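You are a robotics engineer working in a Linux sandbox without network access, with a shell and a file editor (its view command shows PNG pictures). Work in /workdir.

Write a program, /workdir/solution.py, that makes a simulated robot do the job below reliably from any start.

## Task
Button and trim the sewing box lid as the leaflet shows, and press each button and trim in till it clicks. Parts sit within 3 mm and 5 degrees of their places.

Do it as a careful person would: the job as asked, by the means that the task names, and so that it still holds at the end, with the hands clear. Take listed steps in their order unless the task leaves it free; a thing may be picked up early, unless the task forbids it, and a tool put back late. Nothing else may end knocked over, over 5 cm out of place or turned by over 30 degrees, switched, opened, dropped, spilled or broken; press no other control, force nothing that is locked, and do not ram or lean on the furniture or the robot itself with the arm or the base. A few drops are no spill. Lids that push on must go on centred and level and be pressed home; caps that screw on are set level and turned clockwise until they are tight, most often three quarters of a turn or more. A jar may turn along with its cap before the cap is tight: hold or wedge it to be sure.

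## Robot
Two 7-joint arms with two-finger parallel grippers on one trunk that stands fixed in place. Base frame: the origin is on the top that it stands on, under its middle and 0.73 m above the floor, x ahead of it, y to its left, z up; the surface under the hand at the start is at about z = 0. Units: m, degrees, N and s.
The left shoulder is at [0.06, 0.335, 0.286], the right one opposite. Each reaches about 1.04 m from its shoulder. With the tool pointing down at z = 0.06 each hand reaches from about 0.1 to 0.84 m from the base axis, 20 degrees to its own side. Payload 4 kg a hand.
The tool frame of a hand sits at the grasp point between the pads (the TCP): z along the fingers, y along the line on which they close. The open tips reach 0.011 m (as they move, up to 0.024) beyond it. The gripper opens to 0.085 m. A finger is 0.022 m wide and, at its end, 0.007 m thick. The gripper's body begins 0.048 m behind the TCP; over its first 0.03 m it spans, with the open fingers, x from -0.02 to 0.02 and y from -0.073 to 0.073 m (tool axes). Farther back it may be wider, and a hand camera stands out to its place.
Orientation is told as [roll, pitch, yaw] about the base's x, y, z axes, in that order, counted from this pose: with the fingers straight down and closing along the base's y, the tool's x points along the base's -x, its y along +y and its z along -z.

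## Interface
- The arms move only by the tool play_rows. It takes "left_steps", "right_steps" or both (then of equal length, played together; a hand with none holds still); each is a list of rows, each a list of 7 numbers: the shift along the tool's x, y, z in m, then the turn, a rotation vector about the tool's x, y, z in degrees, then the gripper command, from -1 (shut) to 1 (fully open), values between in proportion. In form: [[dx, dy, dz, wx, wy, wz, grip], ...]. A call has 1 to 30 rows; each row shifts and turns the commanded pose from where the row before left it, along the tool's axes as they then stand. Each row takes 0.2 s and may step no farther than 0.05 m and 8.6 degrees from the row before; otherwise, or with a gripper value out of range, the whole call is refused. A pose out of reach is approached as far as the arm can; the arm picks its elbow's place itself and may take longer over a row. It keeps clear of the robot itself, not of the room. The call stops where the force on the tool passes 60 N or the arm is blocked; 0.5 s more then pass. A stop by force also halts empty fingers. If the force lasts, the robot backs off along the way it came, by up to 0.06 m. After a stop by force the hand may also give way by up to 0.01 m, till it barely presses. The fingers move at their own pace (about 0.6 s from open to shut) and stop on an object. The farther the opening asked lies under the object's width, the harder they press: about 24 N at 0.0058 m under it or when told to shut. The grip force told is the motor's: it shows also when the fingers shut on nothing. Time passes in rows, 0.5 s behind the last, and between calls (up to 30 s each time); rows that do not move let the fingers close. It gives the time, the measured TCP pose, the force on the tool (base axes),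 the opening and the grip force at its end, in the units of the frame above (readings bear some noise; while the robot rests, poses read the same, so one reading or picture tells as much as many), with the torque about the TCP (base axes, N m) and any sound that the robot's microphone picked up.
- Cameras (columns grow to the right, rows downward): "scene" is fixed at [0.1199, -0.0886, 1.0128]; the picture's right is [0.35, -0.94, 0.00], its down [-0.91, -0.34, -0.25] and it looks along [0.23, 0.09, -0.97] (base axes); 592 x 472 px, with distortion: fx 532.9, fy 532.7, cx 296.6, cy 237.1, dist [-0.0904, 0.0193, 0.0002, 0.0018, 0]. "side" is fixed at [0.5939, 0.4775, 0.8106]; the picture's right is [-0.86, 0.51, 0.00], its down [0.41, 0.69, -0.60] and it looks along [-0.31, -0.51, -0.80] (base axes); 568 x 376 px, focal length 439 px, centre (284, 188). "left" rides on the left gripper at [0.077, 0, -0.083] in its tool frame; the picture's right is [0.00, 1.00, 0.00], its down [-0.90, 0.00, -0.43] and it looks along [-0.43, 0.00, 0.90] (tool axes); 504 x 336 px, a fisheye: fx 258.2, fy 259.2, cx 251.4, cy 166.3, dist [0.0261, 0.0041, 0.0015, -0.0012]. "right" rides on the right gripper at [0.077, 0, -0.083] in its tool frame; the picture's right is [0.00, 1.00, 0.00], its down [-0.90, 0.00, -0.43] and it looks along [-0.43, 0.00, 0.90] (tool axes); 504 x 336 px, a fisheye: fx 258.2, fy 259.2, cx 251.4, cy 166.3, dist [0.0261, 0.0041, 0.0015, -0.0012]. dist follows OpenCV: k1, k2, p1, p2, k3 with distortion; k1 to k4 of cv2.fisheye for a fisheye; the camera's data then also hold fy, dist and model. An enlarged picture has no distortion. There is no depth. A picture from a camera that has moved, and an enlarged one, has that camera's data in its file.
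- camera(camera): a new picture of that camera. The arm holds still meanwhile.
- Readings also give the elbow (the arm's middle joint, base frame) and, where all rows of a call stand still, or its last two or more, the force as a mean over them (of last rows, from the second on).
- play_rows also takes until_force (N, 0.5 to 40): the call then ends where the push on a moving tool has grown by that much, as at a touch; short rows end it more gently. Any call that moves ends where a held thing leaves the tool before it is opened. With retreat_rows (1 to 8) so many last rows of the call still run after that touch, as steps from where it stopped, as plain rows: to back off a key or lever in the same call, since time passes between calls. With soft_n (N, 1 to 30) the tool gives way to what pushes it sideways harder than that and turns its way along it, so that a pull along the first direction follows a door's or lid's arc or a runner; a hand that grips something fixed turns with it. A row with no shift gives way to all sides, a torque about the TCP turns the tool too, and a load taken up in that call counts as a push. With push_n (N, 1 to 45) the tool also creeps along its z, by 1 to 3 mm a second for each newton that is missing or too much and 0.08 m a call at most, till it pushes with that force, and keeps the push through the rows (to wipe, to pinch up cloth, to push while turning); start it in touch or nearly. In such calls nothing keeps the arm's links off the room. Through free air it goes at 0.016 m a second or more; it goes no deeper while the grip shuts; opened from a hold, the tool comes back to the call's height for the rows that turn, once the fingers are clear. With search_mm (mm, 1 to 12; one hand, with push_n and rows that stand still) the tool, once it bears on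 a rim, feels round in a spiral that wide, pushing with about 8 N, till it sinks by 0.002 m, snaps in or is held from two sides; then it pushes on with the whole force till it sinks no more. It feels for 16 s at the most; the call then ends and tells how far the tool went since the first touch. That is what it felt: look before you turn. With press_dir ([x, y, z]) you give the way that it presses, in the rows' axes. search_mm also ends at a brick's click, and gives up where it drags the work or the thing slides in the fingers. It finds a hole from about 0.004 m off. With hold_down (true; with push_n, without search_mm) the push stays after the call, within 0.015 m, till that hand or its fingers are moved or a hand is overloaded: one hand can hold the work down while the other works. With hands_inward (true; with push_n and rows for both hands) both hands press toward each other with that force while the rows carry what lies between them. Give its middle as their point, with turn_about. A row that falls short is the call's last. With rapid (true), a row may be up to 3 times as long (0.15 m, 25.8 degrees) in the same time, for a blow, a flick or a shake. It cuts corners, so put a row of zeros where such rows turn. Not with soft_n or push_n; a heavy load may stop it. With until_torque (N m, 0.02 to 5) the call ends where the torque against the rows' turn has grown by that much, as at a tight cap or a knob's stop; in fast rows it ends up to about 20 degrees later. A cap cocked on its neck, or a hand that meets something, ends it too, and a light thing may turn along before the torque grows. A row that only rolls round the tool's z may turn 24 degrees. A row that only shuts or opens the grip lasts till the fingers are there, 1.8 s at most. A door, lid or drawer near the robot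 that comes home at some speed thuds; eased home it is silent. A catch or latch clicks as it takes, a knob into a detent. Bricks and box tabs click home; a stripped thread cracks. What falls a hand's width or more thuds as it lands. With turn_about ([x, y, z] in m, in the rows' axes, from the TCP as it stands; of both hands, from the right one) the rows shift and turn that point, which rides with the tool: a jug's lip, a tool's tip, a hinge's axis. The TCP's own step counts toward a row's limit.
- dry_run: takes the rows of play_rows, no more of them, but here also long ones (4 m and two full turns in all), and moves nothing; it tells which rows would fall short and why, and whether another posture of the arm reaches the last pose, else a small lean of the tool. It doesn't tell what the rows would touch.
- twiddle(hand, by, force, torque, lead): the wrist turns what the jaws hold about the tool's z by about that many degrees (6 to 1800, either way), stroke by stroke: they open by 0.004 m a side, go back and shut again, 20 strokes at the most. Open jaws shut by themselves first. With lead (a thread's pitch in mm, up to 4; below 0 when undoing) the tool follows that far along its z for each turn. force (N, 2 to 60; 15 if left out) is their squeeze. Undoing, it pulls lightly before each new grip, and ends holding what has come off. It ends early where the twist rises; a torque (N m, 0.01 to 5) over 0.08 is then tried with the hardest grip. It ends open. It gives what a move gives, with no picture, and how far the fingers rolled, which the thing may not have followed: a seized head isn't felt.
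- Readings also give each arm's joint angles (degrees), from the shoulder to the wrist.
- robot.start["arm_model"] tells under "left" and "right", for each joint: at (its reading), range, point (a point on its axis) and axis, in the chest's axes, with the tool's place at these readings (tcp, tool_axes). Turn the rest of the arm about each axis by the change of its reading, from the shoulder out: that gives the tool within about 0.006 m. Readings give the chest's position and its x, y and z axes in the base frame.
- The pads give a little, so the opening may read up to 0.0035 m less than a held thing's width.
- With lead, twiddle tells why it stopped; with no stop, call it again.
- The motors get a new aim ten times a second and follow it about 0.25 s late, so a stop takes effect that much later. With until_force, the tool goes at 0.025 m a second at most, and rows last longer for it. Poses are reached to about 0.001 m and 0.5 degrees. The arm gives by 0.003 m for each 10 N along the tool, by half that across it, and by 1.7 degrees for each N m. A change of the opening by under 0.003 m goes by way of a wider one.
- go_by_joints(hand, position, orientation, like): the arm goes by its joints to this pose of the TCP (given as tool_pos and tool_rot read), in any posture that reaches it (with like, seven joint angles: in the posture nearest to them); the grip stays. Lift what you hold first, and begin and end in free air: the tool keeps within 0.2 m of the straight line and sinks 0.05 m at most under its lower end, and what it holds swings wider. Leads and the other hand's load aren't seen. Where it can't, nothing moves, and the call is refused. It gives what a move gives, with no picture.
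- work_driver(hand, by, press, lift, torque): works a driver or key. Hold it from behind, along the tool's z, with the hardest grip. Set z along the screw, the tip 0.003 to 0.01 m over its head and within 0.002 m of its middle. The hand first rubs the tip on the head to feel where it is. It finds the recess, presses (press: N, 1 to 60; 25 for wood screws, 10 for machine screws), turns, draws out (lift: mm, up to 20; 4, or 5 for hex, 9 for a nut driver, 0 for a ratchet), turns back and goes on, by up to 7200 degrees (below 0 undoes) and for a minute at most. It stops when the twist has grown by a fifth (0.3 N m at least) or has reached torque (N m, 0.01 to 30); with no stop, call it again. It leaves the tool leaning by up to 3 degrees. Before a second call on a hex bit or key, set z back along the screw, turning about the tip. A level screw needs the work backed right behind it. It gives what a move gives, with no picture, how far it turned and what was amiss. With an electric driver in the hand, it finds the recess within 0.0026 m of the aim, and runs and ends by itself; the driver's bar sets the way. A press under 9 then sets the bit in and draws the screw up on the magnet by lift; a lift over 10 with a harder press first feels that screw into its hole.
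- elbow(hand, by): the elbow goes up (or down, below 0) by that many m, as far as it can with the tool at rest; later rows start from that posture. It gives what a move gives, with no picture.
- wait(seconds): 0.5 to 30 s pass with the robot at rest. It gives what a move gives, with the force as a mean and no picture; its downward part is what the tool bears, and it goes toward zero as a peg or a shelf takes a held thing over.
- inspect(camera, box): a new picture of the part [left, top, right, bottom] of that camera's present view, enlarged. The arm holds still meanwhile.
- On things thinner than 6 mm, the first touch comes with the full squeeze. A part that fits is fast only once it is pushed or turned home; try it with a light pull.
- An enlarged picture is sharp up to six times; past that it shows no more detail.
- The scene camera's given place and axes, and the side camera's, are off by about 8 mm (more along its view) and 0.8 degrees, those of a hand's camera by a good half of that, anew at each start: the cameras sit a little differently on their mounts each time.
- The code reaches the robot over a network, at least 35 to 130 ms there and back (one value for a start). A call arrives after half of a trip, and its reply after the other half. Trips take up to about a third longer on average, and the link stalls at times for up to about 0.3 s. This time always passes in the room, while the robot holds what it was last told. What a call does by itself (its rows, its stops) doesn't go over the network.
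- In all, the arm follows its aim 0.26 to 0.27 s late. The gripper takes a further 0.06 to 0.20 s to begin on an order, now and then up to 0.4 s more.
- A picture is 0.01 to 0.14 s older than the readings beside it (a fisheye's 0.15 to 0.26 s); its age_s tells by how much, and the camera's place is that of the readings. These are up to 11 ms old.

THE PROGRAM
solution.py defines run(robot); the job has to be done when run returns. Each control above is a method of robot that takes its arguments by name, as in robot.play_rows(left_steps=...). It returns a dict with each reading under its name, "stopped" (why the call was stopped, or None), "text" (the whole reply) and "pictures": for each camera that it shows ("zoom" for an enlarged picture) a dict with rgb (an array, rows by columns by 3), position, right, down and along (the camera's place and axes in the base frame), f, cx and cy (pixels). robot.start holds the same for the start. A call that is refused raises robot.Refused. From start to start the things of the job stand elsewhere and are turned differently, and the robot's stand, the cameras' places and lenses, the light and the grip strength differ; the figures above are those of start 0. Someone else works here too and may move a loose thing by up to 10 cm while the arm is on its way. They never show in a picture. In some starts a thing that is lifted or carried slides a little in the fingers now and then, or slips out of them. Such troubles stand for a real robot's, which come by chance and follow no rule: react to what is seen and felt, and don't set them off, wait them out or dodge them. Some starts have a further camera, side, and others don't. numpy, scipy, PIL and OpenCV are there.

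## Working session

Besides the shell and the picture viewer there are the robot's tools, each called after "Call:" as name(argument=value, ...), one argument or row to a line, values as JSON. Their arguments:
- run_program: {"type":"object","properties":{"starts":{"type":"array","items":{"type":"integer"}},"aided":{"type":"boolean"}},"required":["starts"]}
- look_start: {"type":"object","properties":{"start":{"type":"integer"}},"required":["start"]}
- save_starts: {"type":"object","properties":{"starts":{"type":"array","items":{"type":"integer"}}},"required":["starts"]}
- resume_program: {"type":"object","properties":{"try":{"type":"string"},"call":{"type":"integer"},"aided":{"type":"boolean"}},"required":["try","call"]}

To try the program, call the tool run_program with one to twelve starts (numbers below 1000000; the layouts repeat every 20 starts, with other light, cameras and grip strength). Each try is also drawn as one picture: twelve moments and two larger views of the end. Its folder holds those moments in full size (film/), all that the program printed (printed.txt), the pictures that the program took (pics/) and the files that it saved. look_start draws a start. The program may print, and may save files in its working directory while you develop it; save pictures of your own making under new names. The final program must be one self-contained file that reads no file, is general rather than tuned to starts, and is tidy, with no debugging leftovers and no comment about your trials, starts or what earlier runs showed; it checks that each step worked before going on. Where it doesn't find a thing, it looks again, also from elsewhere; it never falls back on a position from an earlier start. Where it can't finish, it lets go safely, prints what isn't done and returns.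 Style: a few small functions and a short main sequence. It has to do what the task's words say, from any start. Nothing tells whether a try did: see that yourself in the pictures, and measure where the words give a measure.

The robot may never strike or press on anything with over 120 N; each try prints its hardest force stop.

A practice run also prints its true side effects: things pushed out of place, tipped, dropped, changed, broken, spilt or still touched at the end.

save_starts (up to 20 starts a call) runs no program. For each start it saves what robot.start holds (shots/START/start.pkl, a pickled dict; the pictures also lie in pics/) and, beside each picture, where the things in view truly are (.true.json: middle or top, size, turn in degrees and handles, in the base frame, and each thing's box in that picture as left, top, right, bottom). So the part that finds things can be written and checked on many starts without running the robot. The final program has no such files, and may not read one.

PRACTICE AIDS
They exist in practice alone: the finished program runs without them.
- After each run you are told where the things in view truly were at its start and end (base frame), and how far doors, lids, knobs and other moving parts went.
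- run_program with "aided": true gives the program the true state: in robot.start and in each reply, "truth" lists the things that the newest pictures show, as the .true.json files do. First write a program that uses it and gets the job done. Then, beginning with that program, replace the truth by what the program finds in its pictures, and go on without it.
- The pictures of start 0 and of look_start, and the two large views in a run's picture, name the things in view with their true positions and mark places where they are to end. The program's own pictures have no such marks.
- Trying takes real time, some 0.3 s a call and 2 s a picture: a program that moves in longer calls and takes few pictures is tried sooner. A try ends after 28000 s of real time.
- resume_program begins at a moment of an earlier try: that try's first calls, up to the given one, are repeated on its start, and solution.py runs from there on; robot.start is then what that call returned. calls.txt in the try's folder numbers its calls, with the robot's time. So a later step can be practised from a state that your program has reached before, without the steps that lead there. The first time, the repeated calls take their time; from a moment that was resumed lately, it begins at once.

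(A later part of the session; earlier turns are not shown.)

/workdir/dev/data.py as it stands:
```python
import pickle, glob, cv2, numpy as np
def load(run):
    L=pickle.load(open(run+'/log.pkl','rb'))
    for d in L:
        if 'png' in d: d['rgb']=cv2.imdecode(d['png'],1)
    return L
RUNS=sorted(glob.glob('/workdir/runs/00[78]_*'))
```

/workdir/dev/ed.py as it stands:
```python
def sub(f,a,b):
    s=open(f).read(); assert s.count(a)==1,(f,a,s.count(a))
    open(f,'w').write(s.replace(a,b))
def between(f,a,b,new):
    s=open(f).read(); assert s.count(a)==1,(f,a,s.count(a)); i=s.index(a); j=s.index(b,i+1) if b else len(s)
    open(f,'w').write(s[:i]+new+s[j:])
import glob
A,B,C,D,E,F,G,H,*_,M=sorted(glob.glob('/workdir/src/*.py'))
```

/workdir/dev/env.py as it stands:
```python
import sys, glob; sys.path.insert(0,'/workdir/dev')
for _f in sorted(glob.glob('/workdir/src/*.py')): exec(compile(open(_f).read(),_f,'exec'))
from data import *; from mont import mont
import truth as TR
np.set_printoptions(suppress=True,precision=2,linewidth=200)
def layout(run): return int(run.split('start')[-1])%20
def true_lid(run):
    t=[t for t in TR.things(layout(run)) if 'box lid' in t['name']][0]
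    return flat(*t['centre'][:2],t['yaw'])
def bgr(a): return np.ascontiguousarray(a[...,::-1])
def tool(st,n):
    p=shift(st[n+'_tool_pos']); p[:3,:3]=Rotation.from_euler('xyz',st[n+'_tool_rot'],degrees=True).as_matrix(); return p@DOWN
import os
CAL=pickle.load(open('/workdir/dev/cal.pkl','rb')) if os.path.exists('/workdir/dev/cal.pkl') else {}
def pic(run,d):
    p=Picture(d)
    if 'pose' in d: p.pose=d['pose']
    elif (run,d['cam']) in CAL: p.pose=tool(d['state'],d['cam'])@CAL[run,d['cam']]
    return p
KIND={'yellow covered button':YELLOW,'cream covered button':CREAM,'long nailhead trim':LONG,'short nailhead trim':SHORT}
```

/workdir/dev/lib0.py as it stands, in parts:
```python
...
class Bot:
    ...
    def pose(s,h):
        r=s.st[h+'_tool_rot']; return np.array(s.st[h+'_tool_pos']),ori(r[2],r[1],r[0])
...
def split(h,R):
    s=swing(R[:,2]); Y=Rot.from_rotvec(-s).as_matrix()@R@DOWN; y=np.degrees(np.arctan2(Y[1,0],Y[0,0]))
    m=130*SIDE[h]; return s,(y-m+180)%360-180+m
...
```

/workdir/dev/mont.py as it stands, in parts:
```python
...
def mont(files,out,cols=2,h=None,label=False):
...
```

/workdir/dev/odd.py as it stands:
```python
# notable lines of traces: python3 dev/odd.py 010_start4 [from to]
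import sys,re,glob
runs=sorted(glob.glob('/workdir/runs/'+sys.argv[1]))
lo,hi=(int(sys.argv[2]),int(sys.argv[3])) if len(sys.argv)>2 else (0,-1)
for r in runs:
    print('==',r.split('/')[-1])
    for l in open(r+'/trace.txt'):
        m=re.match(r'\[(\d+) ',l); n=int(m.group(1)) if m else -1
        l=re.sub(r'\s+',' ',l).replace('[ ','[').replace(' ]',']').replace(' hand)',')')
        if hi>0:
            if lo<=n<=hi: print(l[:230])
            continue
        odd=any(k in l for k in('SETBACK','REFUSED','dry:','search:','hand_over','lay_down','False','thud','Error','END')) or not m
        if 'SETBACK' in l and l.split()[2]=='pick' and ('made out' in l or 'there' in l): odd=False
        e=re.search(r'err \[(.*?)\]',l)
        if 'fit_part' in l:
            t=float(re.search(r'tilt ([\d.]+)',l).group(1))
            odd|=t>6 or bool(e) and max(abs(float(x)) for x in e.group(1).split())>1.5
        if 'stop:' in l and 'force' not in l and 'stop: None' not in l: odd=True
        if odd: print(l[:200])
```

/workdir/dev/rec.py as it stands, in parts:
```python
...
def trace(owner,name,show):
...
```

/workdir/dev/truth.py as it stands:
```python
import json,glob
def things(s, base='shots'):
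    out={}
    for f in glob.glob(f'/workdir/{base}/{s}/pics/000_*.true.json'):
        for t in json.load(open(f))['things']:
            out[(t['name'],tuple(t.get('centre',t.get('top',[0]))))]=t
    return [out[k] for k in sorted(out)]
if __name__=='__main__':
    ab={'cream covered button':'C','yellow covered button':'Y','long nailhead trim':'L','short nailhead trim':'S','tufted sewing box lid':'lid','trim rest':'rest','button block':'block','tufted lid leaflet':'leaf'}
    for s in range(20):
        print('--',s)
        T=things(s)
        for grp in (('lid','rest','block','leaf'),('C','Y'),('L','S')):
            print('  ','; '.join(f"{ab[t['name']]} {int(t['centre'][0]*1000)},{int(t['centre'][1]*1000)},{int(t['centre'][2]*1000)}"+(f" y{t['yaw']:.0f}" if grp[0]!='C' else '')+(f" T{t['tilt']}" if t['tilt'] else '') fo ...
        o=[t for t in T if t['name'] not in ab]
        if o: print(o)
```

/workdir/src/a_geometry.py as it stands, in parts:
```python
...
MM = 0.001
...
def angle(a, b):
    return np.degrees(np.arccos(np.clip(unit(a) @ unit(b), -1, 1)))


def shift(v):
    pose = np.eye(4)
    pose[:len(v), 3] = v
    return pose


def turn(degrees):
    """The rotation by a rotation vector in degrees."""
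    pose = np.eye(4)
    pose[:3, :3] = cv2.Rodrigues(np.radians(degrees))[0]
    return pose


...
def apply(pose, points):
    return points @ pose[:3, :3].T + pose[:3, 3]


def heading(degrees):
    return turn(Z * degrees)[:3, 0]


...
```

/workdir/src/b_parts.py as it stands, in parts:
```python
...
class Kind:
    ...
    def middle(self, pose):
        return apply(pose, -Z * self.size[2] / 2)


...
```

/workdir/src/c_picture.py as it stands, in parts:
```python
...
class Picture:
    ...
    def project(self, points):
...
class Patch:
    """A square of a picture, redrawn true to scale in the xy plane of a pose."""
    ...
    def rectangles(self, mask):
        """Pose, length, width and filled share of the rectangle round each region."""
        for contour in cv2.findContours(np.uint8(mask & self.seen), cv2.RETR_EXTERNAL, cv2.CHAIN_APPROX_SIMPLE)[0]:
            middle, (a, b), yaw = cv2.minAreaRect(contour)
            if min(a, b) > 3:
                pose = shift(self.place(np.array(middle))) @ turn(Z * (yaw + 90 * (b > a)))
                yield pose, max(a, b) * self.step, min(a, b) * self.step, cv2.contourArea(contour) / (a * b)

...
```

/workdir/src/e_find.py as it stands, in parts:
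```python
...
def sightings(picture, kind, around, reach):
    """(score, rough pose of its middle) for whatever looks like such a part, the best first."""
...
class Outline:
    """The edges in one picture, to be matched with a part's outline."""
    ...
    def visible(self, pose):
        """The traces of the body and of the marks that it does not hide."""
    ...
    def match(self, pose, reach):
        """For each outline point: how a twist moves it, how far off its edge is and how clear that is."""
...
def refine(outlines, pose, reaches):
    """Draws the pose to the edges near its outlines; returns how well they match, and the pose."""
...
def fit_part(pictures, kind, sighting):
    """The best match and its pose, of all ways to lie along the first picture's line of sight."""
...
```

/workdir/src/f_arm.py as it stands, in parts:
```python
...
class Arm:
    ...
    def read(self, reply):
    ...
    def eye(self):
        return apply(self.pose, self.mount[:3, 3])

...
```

View /workdir/dev/a.png

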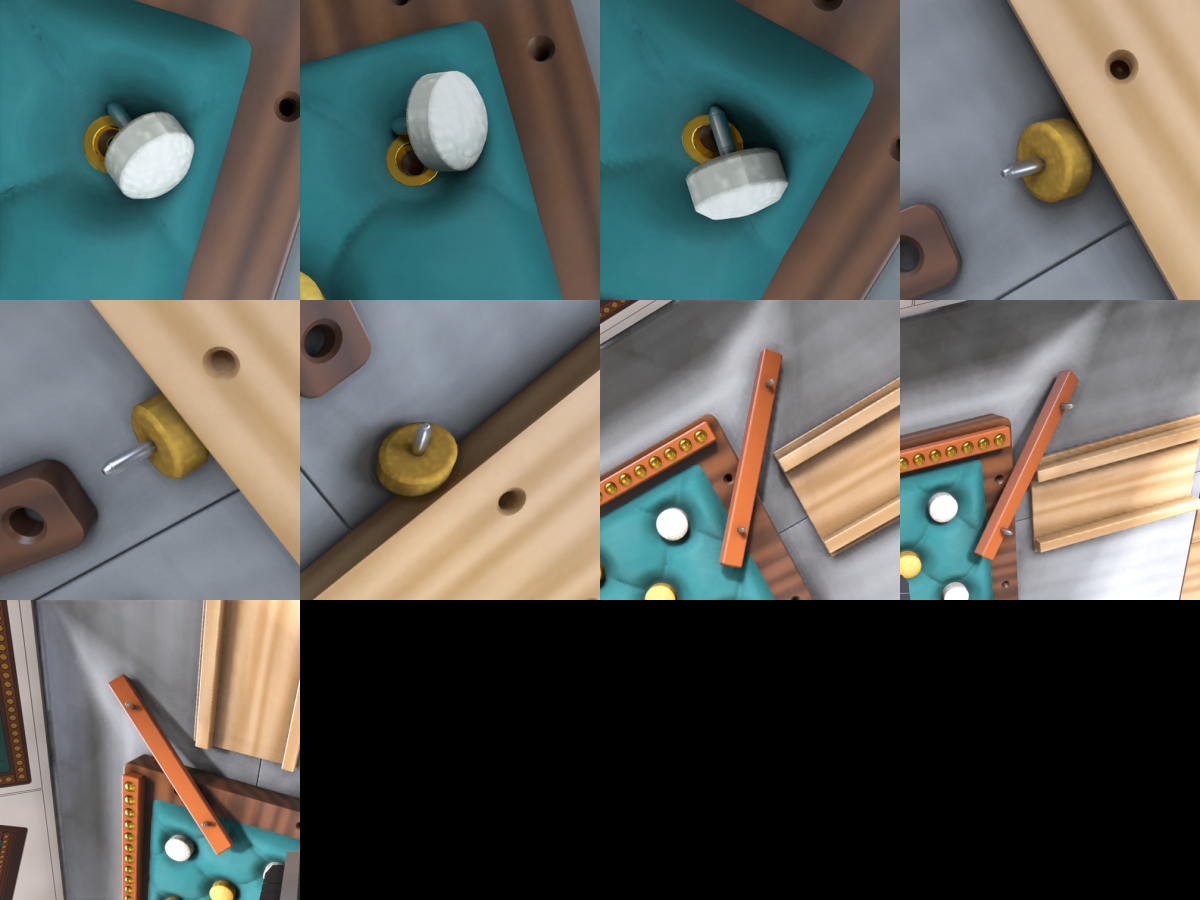

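```bash
cd /workdir && cat > dev/t_slide.py <<'E'
exec(open('/workdir/dev/env.py').read())
NAMES={v.name:k for k,v in KIND.items()}
for run in sorted(glob.glob('/workdir/runs/'+sys.argv[1])):
    for d in pickle.load(open(f'{run}/log.pkl','rb')):
        for name,kn,hold in d.get('held',[]):
            k=KIND[NAMES[kn]]; T=[t for t in d['truth'] or [] if t['name']==NAMES[kn]]
            if not T: continue
            tp=tool(d['state'],name); p=tp@hold; c=apply(p,Z*(.5 if k.is_button else -.5)*MM)
            t=min(T,key=lambda t:norm(c-t['centre'])); e=tp[:3,:3].T@(t['centre']-c)*1000; a=round(angle(p[:3,2],-Z))
            if norm(e)>1.6 or abs(a-t['tilt'])>3: print(run[-11:],d['call'],name,kn,'true-assumed (tool)',e.round(1),'tilt',a,t['tilt'],'w',d['state'][name+'_gripper_width'])
E
python3 dev/t_slide.py '010_*'; grep -h push_in runs/010_*/trace.txt | sed 's/.*off//' | tr -s ' ' | tr '\n' ';' | cut -c1-1800; echo; python3 - <<'E'
exec(open('/workdir/dev/env.py').read())
ims=[]
for s in (0,1,4,7,18):
    L=load(f'/workdir/runs/010_start{s}')
    d=[d for d in L if d['stack'][1:3]==['get_ready','run'] and d['cam']=='scene'][0]
    p=pic('',d); P=Patch(p, shift([*d['lid'][:2,3], 30 * MM]), 0.5, 1.5 * MM)
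    print(s,d['lid'][:2,3]*1000,[((q[:2,3]*1000).round(),round(a*1000),round(b*1000),round(f,2)) for q,a,b,f in P.rectangles(P.red<-.35) if a>.15])
    if s==7: ims.append(bgr(d['rgb']))
    if s==4: ims+=[bgr(d['rgb']) for d in L if d['call'] in(366,)]
    if s==0: ims+=[bgr(d['rgb']) for d in L if d['call'] in(396,398,441)]
mont(ims,'/workdir/dev/a.png',5,250)
E
```

```text
/010_start0 408 left cream button true-assumed (tool) [ 1.  -0.5  0.1] tilt 0 10 w 0.021
/010_start7 328 right yellow button true-assumed (tool) [0.7 0.  0.4] tilt 0 6 w 0.0213
 [-0.4 0.4 4.9] ; [ 0.2 -0.6 1.6] ; [-0.2 0.1 0.4] snap; [-0.7 -0.4 5. ] ; [-0.7 0.2 5. ] ; [-0.6 0.3 0.3] snap; [0. 0.4 4.9] ; [-0.5 0. 5.2] ; [-1. -0.3 -0.5] snap; [-0.7 -0.2 -0.3] snap; [ 0. 0.4 -0.8] snap; [ 0.1 0.1 -0.3] snap; [-0.4 -0.4 4.7] ; [-0.2 -0.3 4.7] ; [-0.4 -0.6 -0.1] ; [ 0.2 -0.3 3.7] ; [-0.2 -1. 2.7] ; [ 0.7 -0.4 4.5] ; [-0.2 0.1 5.5] ; [ 0.4 -0.7 1. ] ; [-0.5 0.2 0.4] snap; [-0.4 0.5 -0.3] snap; [-0.7 -0.7 0.4] ; [-0.2 0.1 0. ] snap; [-0.2 0.4 3.2] ; [-0.1 0.3 -0. ] snap; [-0.3 0.4 4.8] ; [0.2 0.9 3.6] ; [-0.3 0.2 -0.6] snap; [-0.3 -0.2 5.2] ; [-0.9 0.5 5.2] ; [-0.2 0.3 5.2] ; [-0.6 0.3 -0.5] snap; [-0.6 -0. 0. ] snap; [-0.5 0. -0.7] snap; [-0. 0.6 3.9] ; [0.1 0.6 4.5] ; [0.3 0.3 3.9] ; [-0.3 -0. 3.5] ; [-0.7 -0.4 0.3] snap; [-0.7 1.3 0.2] snap; [-0.4 1.3 1.2] ; [-0.6 1.1 0.1] ; [-0.1 -0.2 3.8] ; [ 0. -0.2 4. ] ; [0.1 0.7 2.9] ; [-1. -0.5 5.1] ; [-1. -0.4 4.1] ; [-0.2 -0.8 5.2] ; [-0.5 -0.2 5.5] ; [-0.5 0.1 4.7] ; [-0.3 -0.5 -0.1] snap; [ 0.2 -0.1 5.7] ; [0.4 0.4 5.3] ; [ 0.3 0.1 -0.4] snap;

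0 [335.61 -70.08] [(array([325., -66.]), 209, 139, 0.98)]
1 [ 356.15 -174.75] [(array([ 322., -188.]), 208, 140, 0.99)]
4 [ 353.78 -130.12] [(array([ 351., -143.]), 208, 138, 0.98)]
7 [356.28 -75.  ] [(array([364., -71.]), 207, 135, 0.99)]
18 [ 354.7  -174.87] [(array([ 349., -154.]), 206, 137, 0.98)]
```

View /workdir/dev/a.png

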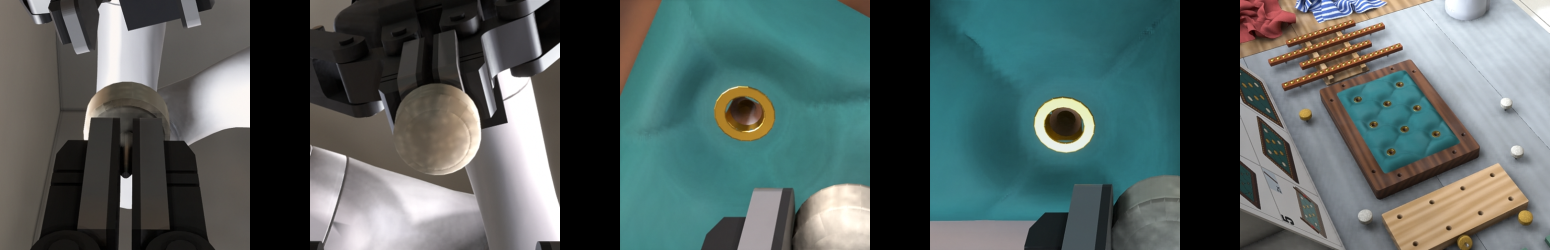

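```bash
cd /workdir
sed -n 364,373p runs/010_start4/calls.txt; cat > solution.py <<'E'
def run(robot):
    def show(tag):
        r = robot.wait(seconds=0.5)
        t = robot.camera(camera="right")["truth"]
        print(tag, r["right_tool_pos"], r["right_gripper_width"], r["right_ft_force"],
              [(x["name"][:5], x["centre"], x.get("tilt")) for x in t if abs(x["centre"][0]-.4)<.02 and abs(x["centre"][1]+.06)<.02 or "box lid" in x["name"]])
    show("pushed")
    g = 2*0.0254/0.085-1
    robot.play_rows(right_steps=[[0]*6+[g]]); show("open")
    for i in range(3):
        robot.play_rows(right_steps=[[0,0,-.005,0,0,0,g]]*2); show("up")
E
```

```text
364 608.2 s go_by_joints
365 609.3 s wait
366 609.4 s inspect
367 612.0 s play_rows
368 613.3 s play_rows
369 618.8 s play_rows
370 619.8 s play_rows
371 621.9 s play_rows
372 622.9 s play_rows
373 624.1 s play_rows
```

Call:
resume_program(
  try="010_start4",
  call=369,
  aided=true,
)

```text
start 4: the program ran to its end; ended at 629 s after 14 calls; force stops 0; side effects: none; picture: runs/011_start4/film.png
truly, at the start (base frame, m): tufted sewing box lid middle [0.353, -0.13, 0.019], turned -92.0 degrees; cream covered button middle [0.098, 0.001, 0.014], turned 163.0 degrees; yellow covered button middle [0.518, 0.153, 0.014], turned -106.0 degrees; cream covered button middle [0.162, 0.135, 0.014], turned -42.0 degrees; cream covered button middle [0.118, -0.079, 0.014], turned -108.0 degrees; yellow covered button middle [0.361, 0.163, 0.014], turned 174.0 degrees; cream covered button middle [0.491, -0.038, 0.014], turned 17.0 degrees; yellow covered button middle [0.445, 0.173, 0.014], turned -117.0 degrees; yellow covered button middle [0.221, 0.022, 0.014], turned -27.0 degrees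; long nailhead trim middle [0.388, -0.299, 0.017], turned -2.0 degrees; long nailhead trim middle [0.386, -0.379, 0.017], turned -2.0 degrees; short nailhead trim middle [0.387, -0.339, 0.017], turned -92.0 degrees; short nailhead trim middle [0.385, -0.419, 0.017], turned -92.0 degrees; tufted lid leaflet middle [0.625, -0.14, 0.133], turned -90.0 degrees; trim rest middle [0.387, -0.359, 0.008], turned -92.0 degrees; blue remnant middle [0.31, -0.56, 0.013], its own corners [[0.208, -0.478, 0.005], [0.234, -0.64, 0.001], [0.364, -0.65, 0.001], [0.371, -0.481, 0.001]], 38% lying open
truly, at the end (base frame, m): tufted sewing box lid middle [0.354, -0.129, 0.019], turned -92.0 degrees; cream covered button middle [0.393, -0.201, 0.028], turned -109.0 degrees; yellow covered button middle [0.355, -0.094, 0.028], turned -107.0 degrees; cream covered button middle [0.314, -0.058, 0.028], turned 82.0 degrees; cream covered button middle [0.309, -0.197, 0.028], turned -110.0 degrees; yellow covered button middle [0.312, -0.128, 0.028], turned 172.0 degrees; cream covered button middle [0.398, -0.061, 0.029], turned 11.0 degrees; yellow covered button middle [0.395, -0.131, 0.028], turned -105.0 degrees; yellow covered button middle [0.352, -0.164, 0.028], turned -31.0 degrees; long nailhead trim middle [0.388, -0.299, 0.017], turned -2.0 degrees; long nailhead trim middle [0.386, -0.379, 0.017], turned -2.0 degrees; short nailhead trim middle [0.387, -0.339, 0.017], turned -92.0 degrees; short nailhead trim middle [0.385, -0.419, 0.017], turned -92.0 degrees; button block middle [0.356, 0.085, 0.01], turned -90.0 degrees; tufted lid leaflet middle [0.625, -0.14, 0.133], turned -90.0 degrees; trim rest middle [0.387, -0.359, 0.008], turned -92.0 degrees
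pushed [0.3979, -0.0606, 0.0535] 0.0208 [0.3, -2.2, 0.7] [('tufte', [0.353, -0.129, 0.019], 0), ('cream', [0.398, -0.061, 0.028], 0)]
open [0.3977, -0.0598, 0.0533] 0.0267 [-2.0, -1.8, 7.1] [('tufte', [0.353, -0.129, 0.019], 0), ('cream', [0.397, -0.06, 0.028], 1)]
up [0.3994, -0.0604, 0.0638] 0.0255 [0.3, -0.3, 0.6] [('tufte', [0.354, -0.129, 0.019], 0), ('cream', [0.398, -0.061, 0.029], 0)]
up [0.399, -0.0608, 0.0723] 0.0255 [0.3, 0.0, 0.3] [('tufte', [0.354, -0.129, 0.019], 0), ('cream', [0.398, -0.061, 0.029], 0)]
up [0.398, -0.0608, 0.0824] 0.0255 [0.3, -0.1, -0.1] [('tufte', [0.354, -0.129, 0.019], 0), ('cream', [0.398, -0.061, 0.029], 0)]
```

```bash
cd /workdir && cat > solution.py <<'E'
def run(robot):
    def show(tag, r, look=True):
        t = robot.camera(camera="right")["truth"] if look else []
        print(tag, r["time_s"], r["right_tool_pos"], r["right_gripper_width"], r["right_ft_force"], r.get("heard"),
              [(x["name"][:5], x["centre"], x.get("tilt")) for x in t if abs(x["centre"][0]-.4)<.02 and abs(x["centre"][1]+.06)<.02 or "box lid" in x["name"]])
    g = 2*0.0254/0.085-1
    show("open", robot.play_rows(right_steps=[[0]*6+[g]]), False)
    show("up", robot.play_rows(right_steps=[[0,0,-.0052,0,0,0,g]]*5+[[0]*6+[g]]*2))
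    show("shut", robot.play_rows(right_steps=[[0]*6+[-1]]))
    show("dn", robot.play_rows(right_steps=[[0.001,0,.006,0,0,0,-1]]+[[0]*6+[-1]]*2))
    show("press", robot.play_rows(right_steps=[[0,0,.001,0,0,0,-1]]*23, until_force=8))
E
```

```text
(no output)
```

Call:
resume_program(
  try="010_start4",
  call=369,
  aided=true,
)

```text
start 4: the program ran to its end; ended at 628 s after 9 calls; force stops 0; side effects: lid button5 is still touched; picture: runs/012_start4/film.png
truly, at the start (base frame, m): tufted sewing box lid middle [0.353, -0.13, 0.019], turned -92.0 degrees; cream covered button middle [0.098, 0.001, 0.014], turned 163.0 degrees; yellow covered button middle [0.518, 0.153, 0.014], turned -106.0 degrees; cream covered button middle [0.162, 0.135, 0.014], turned -42.0 degrees; cream covered button middle [0.118, -0.079, 0.014], turned -108.0 degrees; yellow covered button middle [0.361, 0.163, 0.014], turned 174.0 degrees; cream covered button middle [0.491, -0.038, 0.014], turned 17.0 degrees; yellow covered button middle [0.445, 0.173, 0.014], turned -117.0 degrees; yellow covered button middle [0.221, 0.022, 0.014], turned -27.0 degrees; long nailhead trim middle [0.388, -0.299, 0.017], turned -2.0 degrees; long nailhead trim middle [0.386, -0.379, 0.017], turned -2.0 degrees; short nailhead trim middle [0.387, -0.339, 0.017], turned -92.0 degrees; short nailhead trim middle [0.385, -0.419, 0.017], turned -92.0 degrees; tufted lid leaflet middle [0.625, -0.14, 0.133], turned -90.0 degrees; trim rest middle [0.387, -0.359, 0.008], turned -92.0 degrees; blue remnant middle [0.31, -0.56, 0.013], its own corners [[0.208, -0.478, 0.005], [0.234, -0.64, 0.001], [0.364, -0.65, 0.001], [0.371, -0.481, 0.001]], 38% lying open
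truly, at the end (base frame, m): tufted sewing box lid middle [0.354, -0.127, 0.019], turned -92.0 degrees; cream covered button middle [0.394, -0.199, 0.028], turned -109.0 degrees; yellow covered button middle [0.355, -0.092, 0.028], turned -106.0 degrees; cream covered button middle [0.315, -0.056, 0.028], turned 82.0 degrees; cream covered button middle [0.31, -0.196, 0.028], turned -110.0 degrees; yellow covered button middle [0.312, -0.126, 0.028], turned 172.0 degrees; cream covered button middle [0.398, -0.059, 0.028], turned 9.0 degrees; yellow covered button middle [0.396, -0.129, 0.028], turned -105.0 degrees; yellow covered button middle [0.353, -0.162, 0.028], turned -31.0 degrees; long nailhead trim middle [0.388, -0.299, 0.017], turned -2.0 degrees; long nailhead trim middle [0.386, -0.379, 0.017], turned -2.0 degrees; short nailhead trim middle [0.387, -0.339, 0.017], turned -92.0 degrees; short nailhead trim middle [0.385, -0.419, 0.017], turned -92.0 degrees; button block middle [0.356, 0.085, 0.01], turned -90.0 degrees; tufted lid leaflet middle [0.625, -0.14, 0.133], turned -90.0 degrees; trim rest middle [0.387, -0.359, 0.008], turned -92.0 degrees
open 619.8 [0.398, -0.0599, 0.0534] 0.0265 [0.3, -1.1, -1.6] None []
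up 621.8 [0.4004, -0.0605, 0.0802] 0.0252 [0.2, -0.4, -0.3] None [('tufte', [0.354, -0.127, 0.019], 0), ('cream', [0.398, -0.059, 0.029], 0)]
shut 622.9 [0.4003, -0.0605, 0.08] 0.0 [-0.3, -0.5, -0.4] None [('tufte', [0.354, -0.127, 0.019], 0), ('cream', [0.398, -0.059, 0.029], 0)]
dn 624.2 [0.3978, -0.061, 0.0734] 0.0 [-0.8, -0.1, 0.6] None [('tufte', [0.354, -0.127, 0.019], 0), ('cream', [0.398, -0.059, 0.029], 0)]
press 627.7 [0.398, -0.0615, 0.0649] 0.0 [-0.7, -0.7, 1.7] snap [('tufte', [0.354, -0.127, 0.019], 0), ('cream', [0.398, -0.059, 0.028], 0)]
```

```bash
cd /workdir && sed -n 369,379p runs/010_start4/calls.txt; ls runs/010_start4/film runs/010_start4 | head -30 | tr '\n' ' '
```

```text
369 618.8 s play_rows
370 619.8 s play_rows
371 621.9 s play_rows
372 622.9 s play_rows
373 624.1 s play_rows
374 625.3 s play_rows
375 626.7 s play_rows
376 628.0 s play_rows
377 630.7 s play_rows
378 631.9 s play_rows
379 633.1 s play_rows
runs/010_start4: calls.txt film film.png log.pkl pics printed.txt solution.py trace.txt  runs/010_start4/film: 00_0s.png 01_55s.png 02_109s.png 03_163s.png 04_259s.png 05_407s.png 06_636s.png 07_833s.png 08_1029s.png 09_1207s.png 10_1485s.png 11_1747s.png 
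```

```bash
cd /workdir
cat > dev/cases.py <<'E'
# collects examine cases (pictures, kind, sighting, truth) from run logs into dev/cases/*.pkl
exec(open('/workdir/dev/env.py').read())
import re
os.makedirs('/workdir/dev/cases',exist_ok=True)
NAMES={v.name:k for k,v in KIND.items()}
for run in sorted(glob.glob('/workdir/runs/'+sys.argv[1])):
    L=pickle.load(open(run+'/log.pkl','rb'))
    for l in open(run+'/trace.txt'):
        m=re.match(r'\[(\d+) \S+ fit_part (\w+ \w+) n(\d)',l)
        if not m: continue
        call,kn,n=int(m[1]),m[2],int(m[3]); kind=KIND[NAMES[kn]]
        V=[d for d in L if d['call']<=call and 'examine' in d['stack']][-n-1:]
        P=[pic('',dict(d,rgb=cv2.imdecode(d['png'],1))) for d in V]
        p=P[1]; ray=p.pose[:3,:3]@np.r_[(np.array(p.rgb.shape[1::-1])/2-p.centre)/p.focal,1]; c=p.eye+ray*(.02-p.eye[2])/ray[2]
        S=sightings(P[0],kind,c,0.05)
        if not S: continue
        s=min(S,key=lambda f:norm(f[1][:3,3]-c))[1]
        T=[t for t in V[1]['truth'] or [] if t['name']==NAMES[kn] and norm(t['centre'][:2]-s[:2,3])<.02]
        pickle.dump(dict(views=V,kind=NAMES[kn],sighting=s,truth=T[0] if T else None),open(f'/workdir/dev/cases/{run.split("/")[-1]}_{call}.pkl','wb'))
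E
python3 dev/cases.py '010_*'; ls dev/cases | wc -l
cat > dev/t_case.py <<'E'
exec(open('/workdir/dev/env.py').read())
import time, multiprocessing as mp
cv2.setNumThreads(1)
def get(f):
    c=pickle.load(open(f,'rb')); return c,[pic('',dict(d,rgb=cv2.imdecode(d['png'],1))) for d in c['views']],KIND[c['kind']]
def draw(P,kind,pose):
    out=[]
    for p in P:
        im=bgr(p.rgb).copy()
        for q in p.project(Outline(p,kind,kind.middle(pose)).visible(pose)[0]): cv2.circle(im,tuple(int(v) for v in q.round()),1,(255,0,255),-1)
        out.append(im)
    return out
def one(f):
    c,P,kind=get(f); t0=time.time(); m,pose=fit_part(P[1:],kind,c['sighting']); t=c['truth']
    ce=apply(pose,Z*(.5 if kind.is_button else -.5)*MM); tilt=angle(pose[:3,2],-Z)
    e=(ce-t['centre'])*1000 if t else None
    ok=(abs(e).max()<2 and abs(tilt-t['tilt'])<6 and m>kind.least_match) if t else m<kind.least_match
    return ok,kind.is_button,bool(t),m,f'{f.split("/")[-1][:-4]} {kind.name} match {m:.2f} tilt {tilt:.0f} true {t and t["tilt"]} err {e.round(1) if t else None} {time.time()-t0:.1f}s',time.time()-t0,pose
if __name__=='__main__':
    F=sorted(sum((glob.glob(f'/workdir/dev/cases/{a}.pkl') for a in sys.argv[1:]),[]))
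    R=mp.Pool(2).map(one,F,1); ims=[]
    for f,r in zip(F,R):
        if not r[0] or len(F)<8:
            print('ok ' if r[0] else 'BAD',r[4])
            if len(ims)<12: c,P,kind=get(f); ims+=draw(P[1:],kind,r[6])
    if ims: mont(ims,'/workdir/dev/a.png',6 if len(ims)>6 else 3,260 if len(ims)>6 else 360)
    for b in (True,False): print('button' if b else 'trim','true lowest',np.sort([r[3] for r in R if r[1]==b and r[2] and r[0]])[:4],'false highest',np.sort([r[3] for r in R if r[1]==b and not r[2]])[-3:],'time',round(np.mean([r[5] for r in R if r[1]==b] or [0]),1))
    print(sum(r[0] for r in R),'of',len(R))
E
OMP_NUM_THREADS=1 python3 dev/t_case.py '*'
```

```text
77
BAD 010_start18_516 short trim match 0.00 tilt 166 true 155 err [ -3.8   2.6 -10.1] 1.3s
BAD 010_start18_587 short trim match 0.03 tilt 159 true 155 err [-2.8  1.5 -6.4] 1.3s
BAD 010_start18_705 short trim match 0.04 tilt 156 true 155 err [ -3.5   1.7 -10.2] 1.3s
BAD 010_start18_927 short trim match 0.04 tilt 155 true 155 err [-3.1  1.3 -6. ] 1.3s
BAD 010_start18_987 short trim match 0.01 tilt 165 true 155 err [-3.8  2.6 -9.9] 1.5s
button true lowest [0.31 0.36 0.36 0.37] false highest [-0.06 -0.06 -0.01] time 0.9
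trim true lowest [0.14 0.14 0.14 0.15] false highest [] time 1.4
72 of 77
```

```bash
cd /workdir && python3 - <<'E'
exec(open('dev/ed.py').read())
between(E,'    pierces_table =',None,'''    match = (clear - 0.25).sum() * MM / kind.size[:2].sum() / len(outlines)
    pierces_table = apply(pose, kind.extremes)[:, 2].min() < -3.5 * MM
    return match - pierces_table * kind.least_match, pose


def ways_to_lie(kind, finely):
    """Turns and shifts of a part about its middle."""
    if kind.is_button:
        return [turn(heading(azimuth) * lean) for lean in range(0, 181, 45)
                for azimuth in range(0, 360, 45 if lean % 180 else 360)]
    if finely:
        return [shift(X * along * MM) @ turn(X * roll) for along in range(-12, 13, 6) for roll in range(0, 360, 45)]
    return [turn(Y * pitch) @ turn(X * roll) for pitch in range(-27, 28, 9) for roll in range(0, 360, 90)]


def fit_part(pictures, kind, sighting):
    """The best match and its pose, of all ways to lie along the first picture's line of sight."""
    eye, middle = pictures[0].eye, sighting[:3, 3]
    outlines = [Outline(picture, kind, middle) for picture in pictures]
    underside = shift(Z * kind.size[2] / 2)
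    seeds = [shift((eye - middle) * (z - middle[2]) / (eye - middle)[2]) @ sighting for z in np.arange(7, 58, 8) * MM]
    for finely in (False, True):
        fits = [(0, seed @ way @ underside) for seed in seeds for way in ways_to_lie(kind, finely)]
        for reaches, kept in (((4, 3, 2), 14), ((2, 1.5, 1, 1, 0.7), 4), ((0.7, 0.5, 0.5, 0.5, 0.4), 2)):
            fits = sorted((refine(outlines, pose, reaches) for _, pose in fits), key=lambda fit: -fit[0])[:kept]
        seeds = [pose @ inv(underside) for _, pose in fits]
    return fits[0]


''')
E
OMP_NUM_THREADS=1 python3 dev/t_case.py '*'; OMP_NUM_THREADS=1 python3 dev/t_case.py '010_start18_5*' '010_start7_2[39]*'
```

```text
button true lowest [0.34 0.36 0.36 0.38] false highest [-0.04 -0.04 -0.02] time 2.7
trim true lowest [0.14 0.14 0.14 0.15] false highest [] time 5.5
77 of 77
ok  010_start18_516 short trim match 0.17 tilt 153 true 155 err [-1.1 -0.3 -0.7] 5.3s
ok  010_start18_587 short trim match 0.16 tilt 153 true 155 err [-1.1 -0.5 -1. ] 5.2s
ok  010_start7_230 yellow button match 0.38 tilt 136 true 134 err [-0.   0.3 -0.2] 2.6s
ok  010_start7_299 yellow button match 0.34 tilt 136 true 134 err [0.  0.1 0.1] 2.8s
button true lowest [0.34 0.38] false highest [] time 2.7
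trim true lowest [0.16 0.17] false highest [] time 5.2
4 of 4
```

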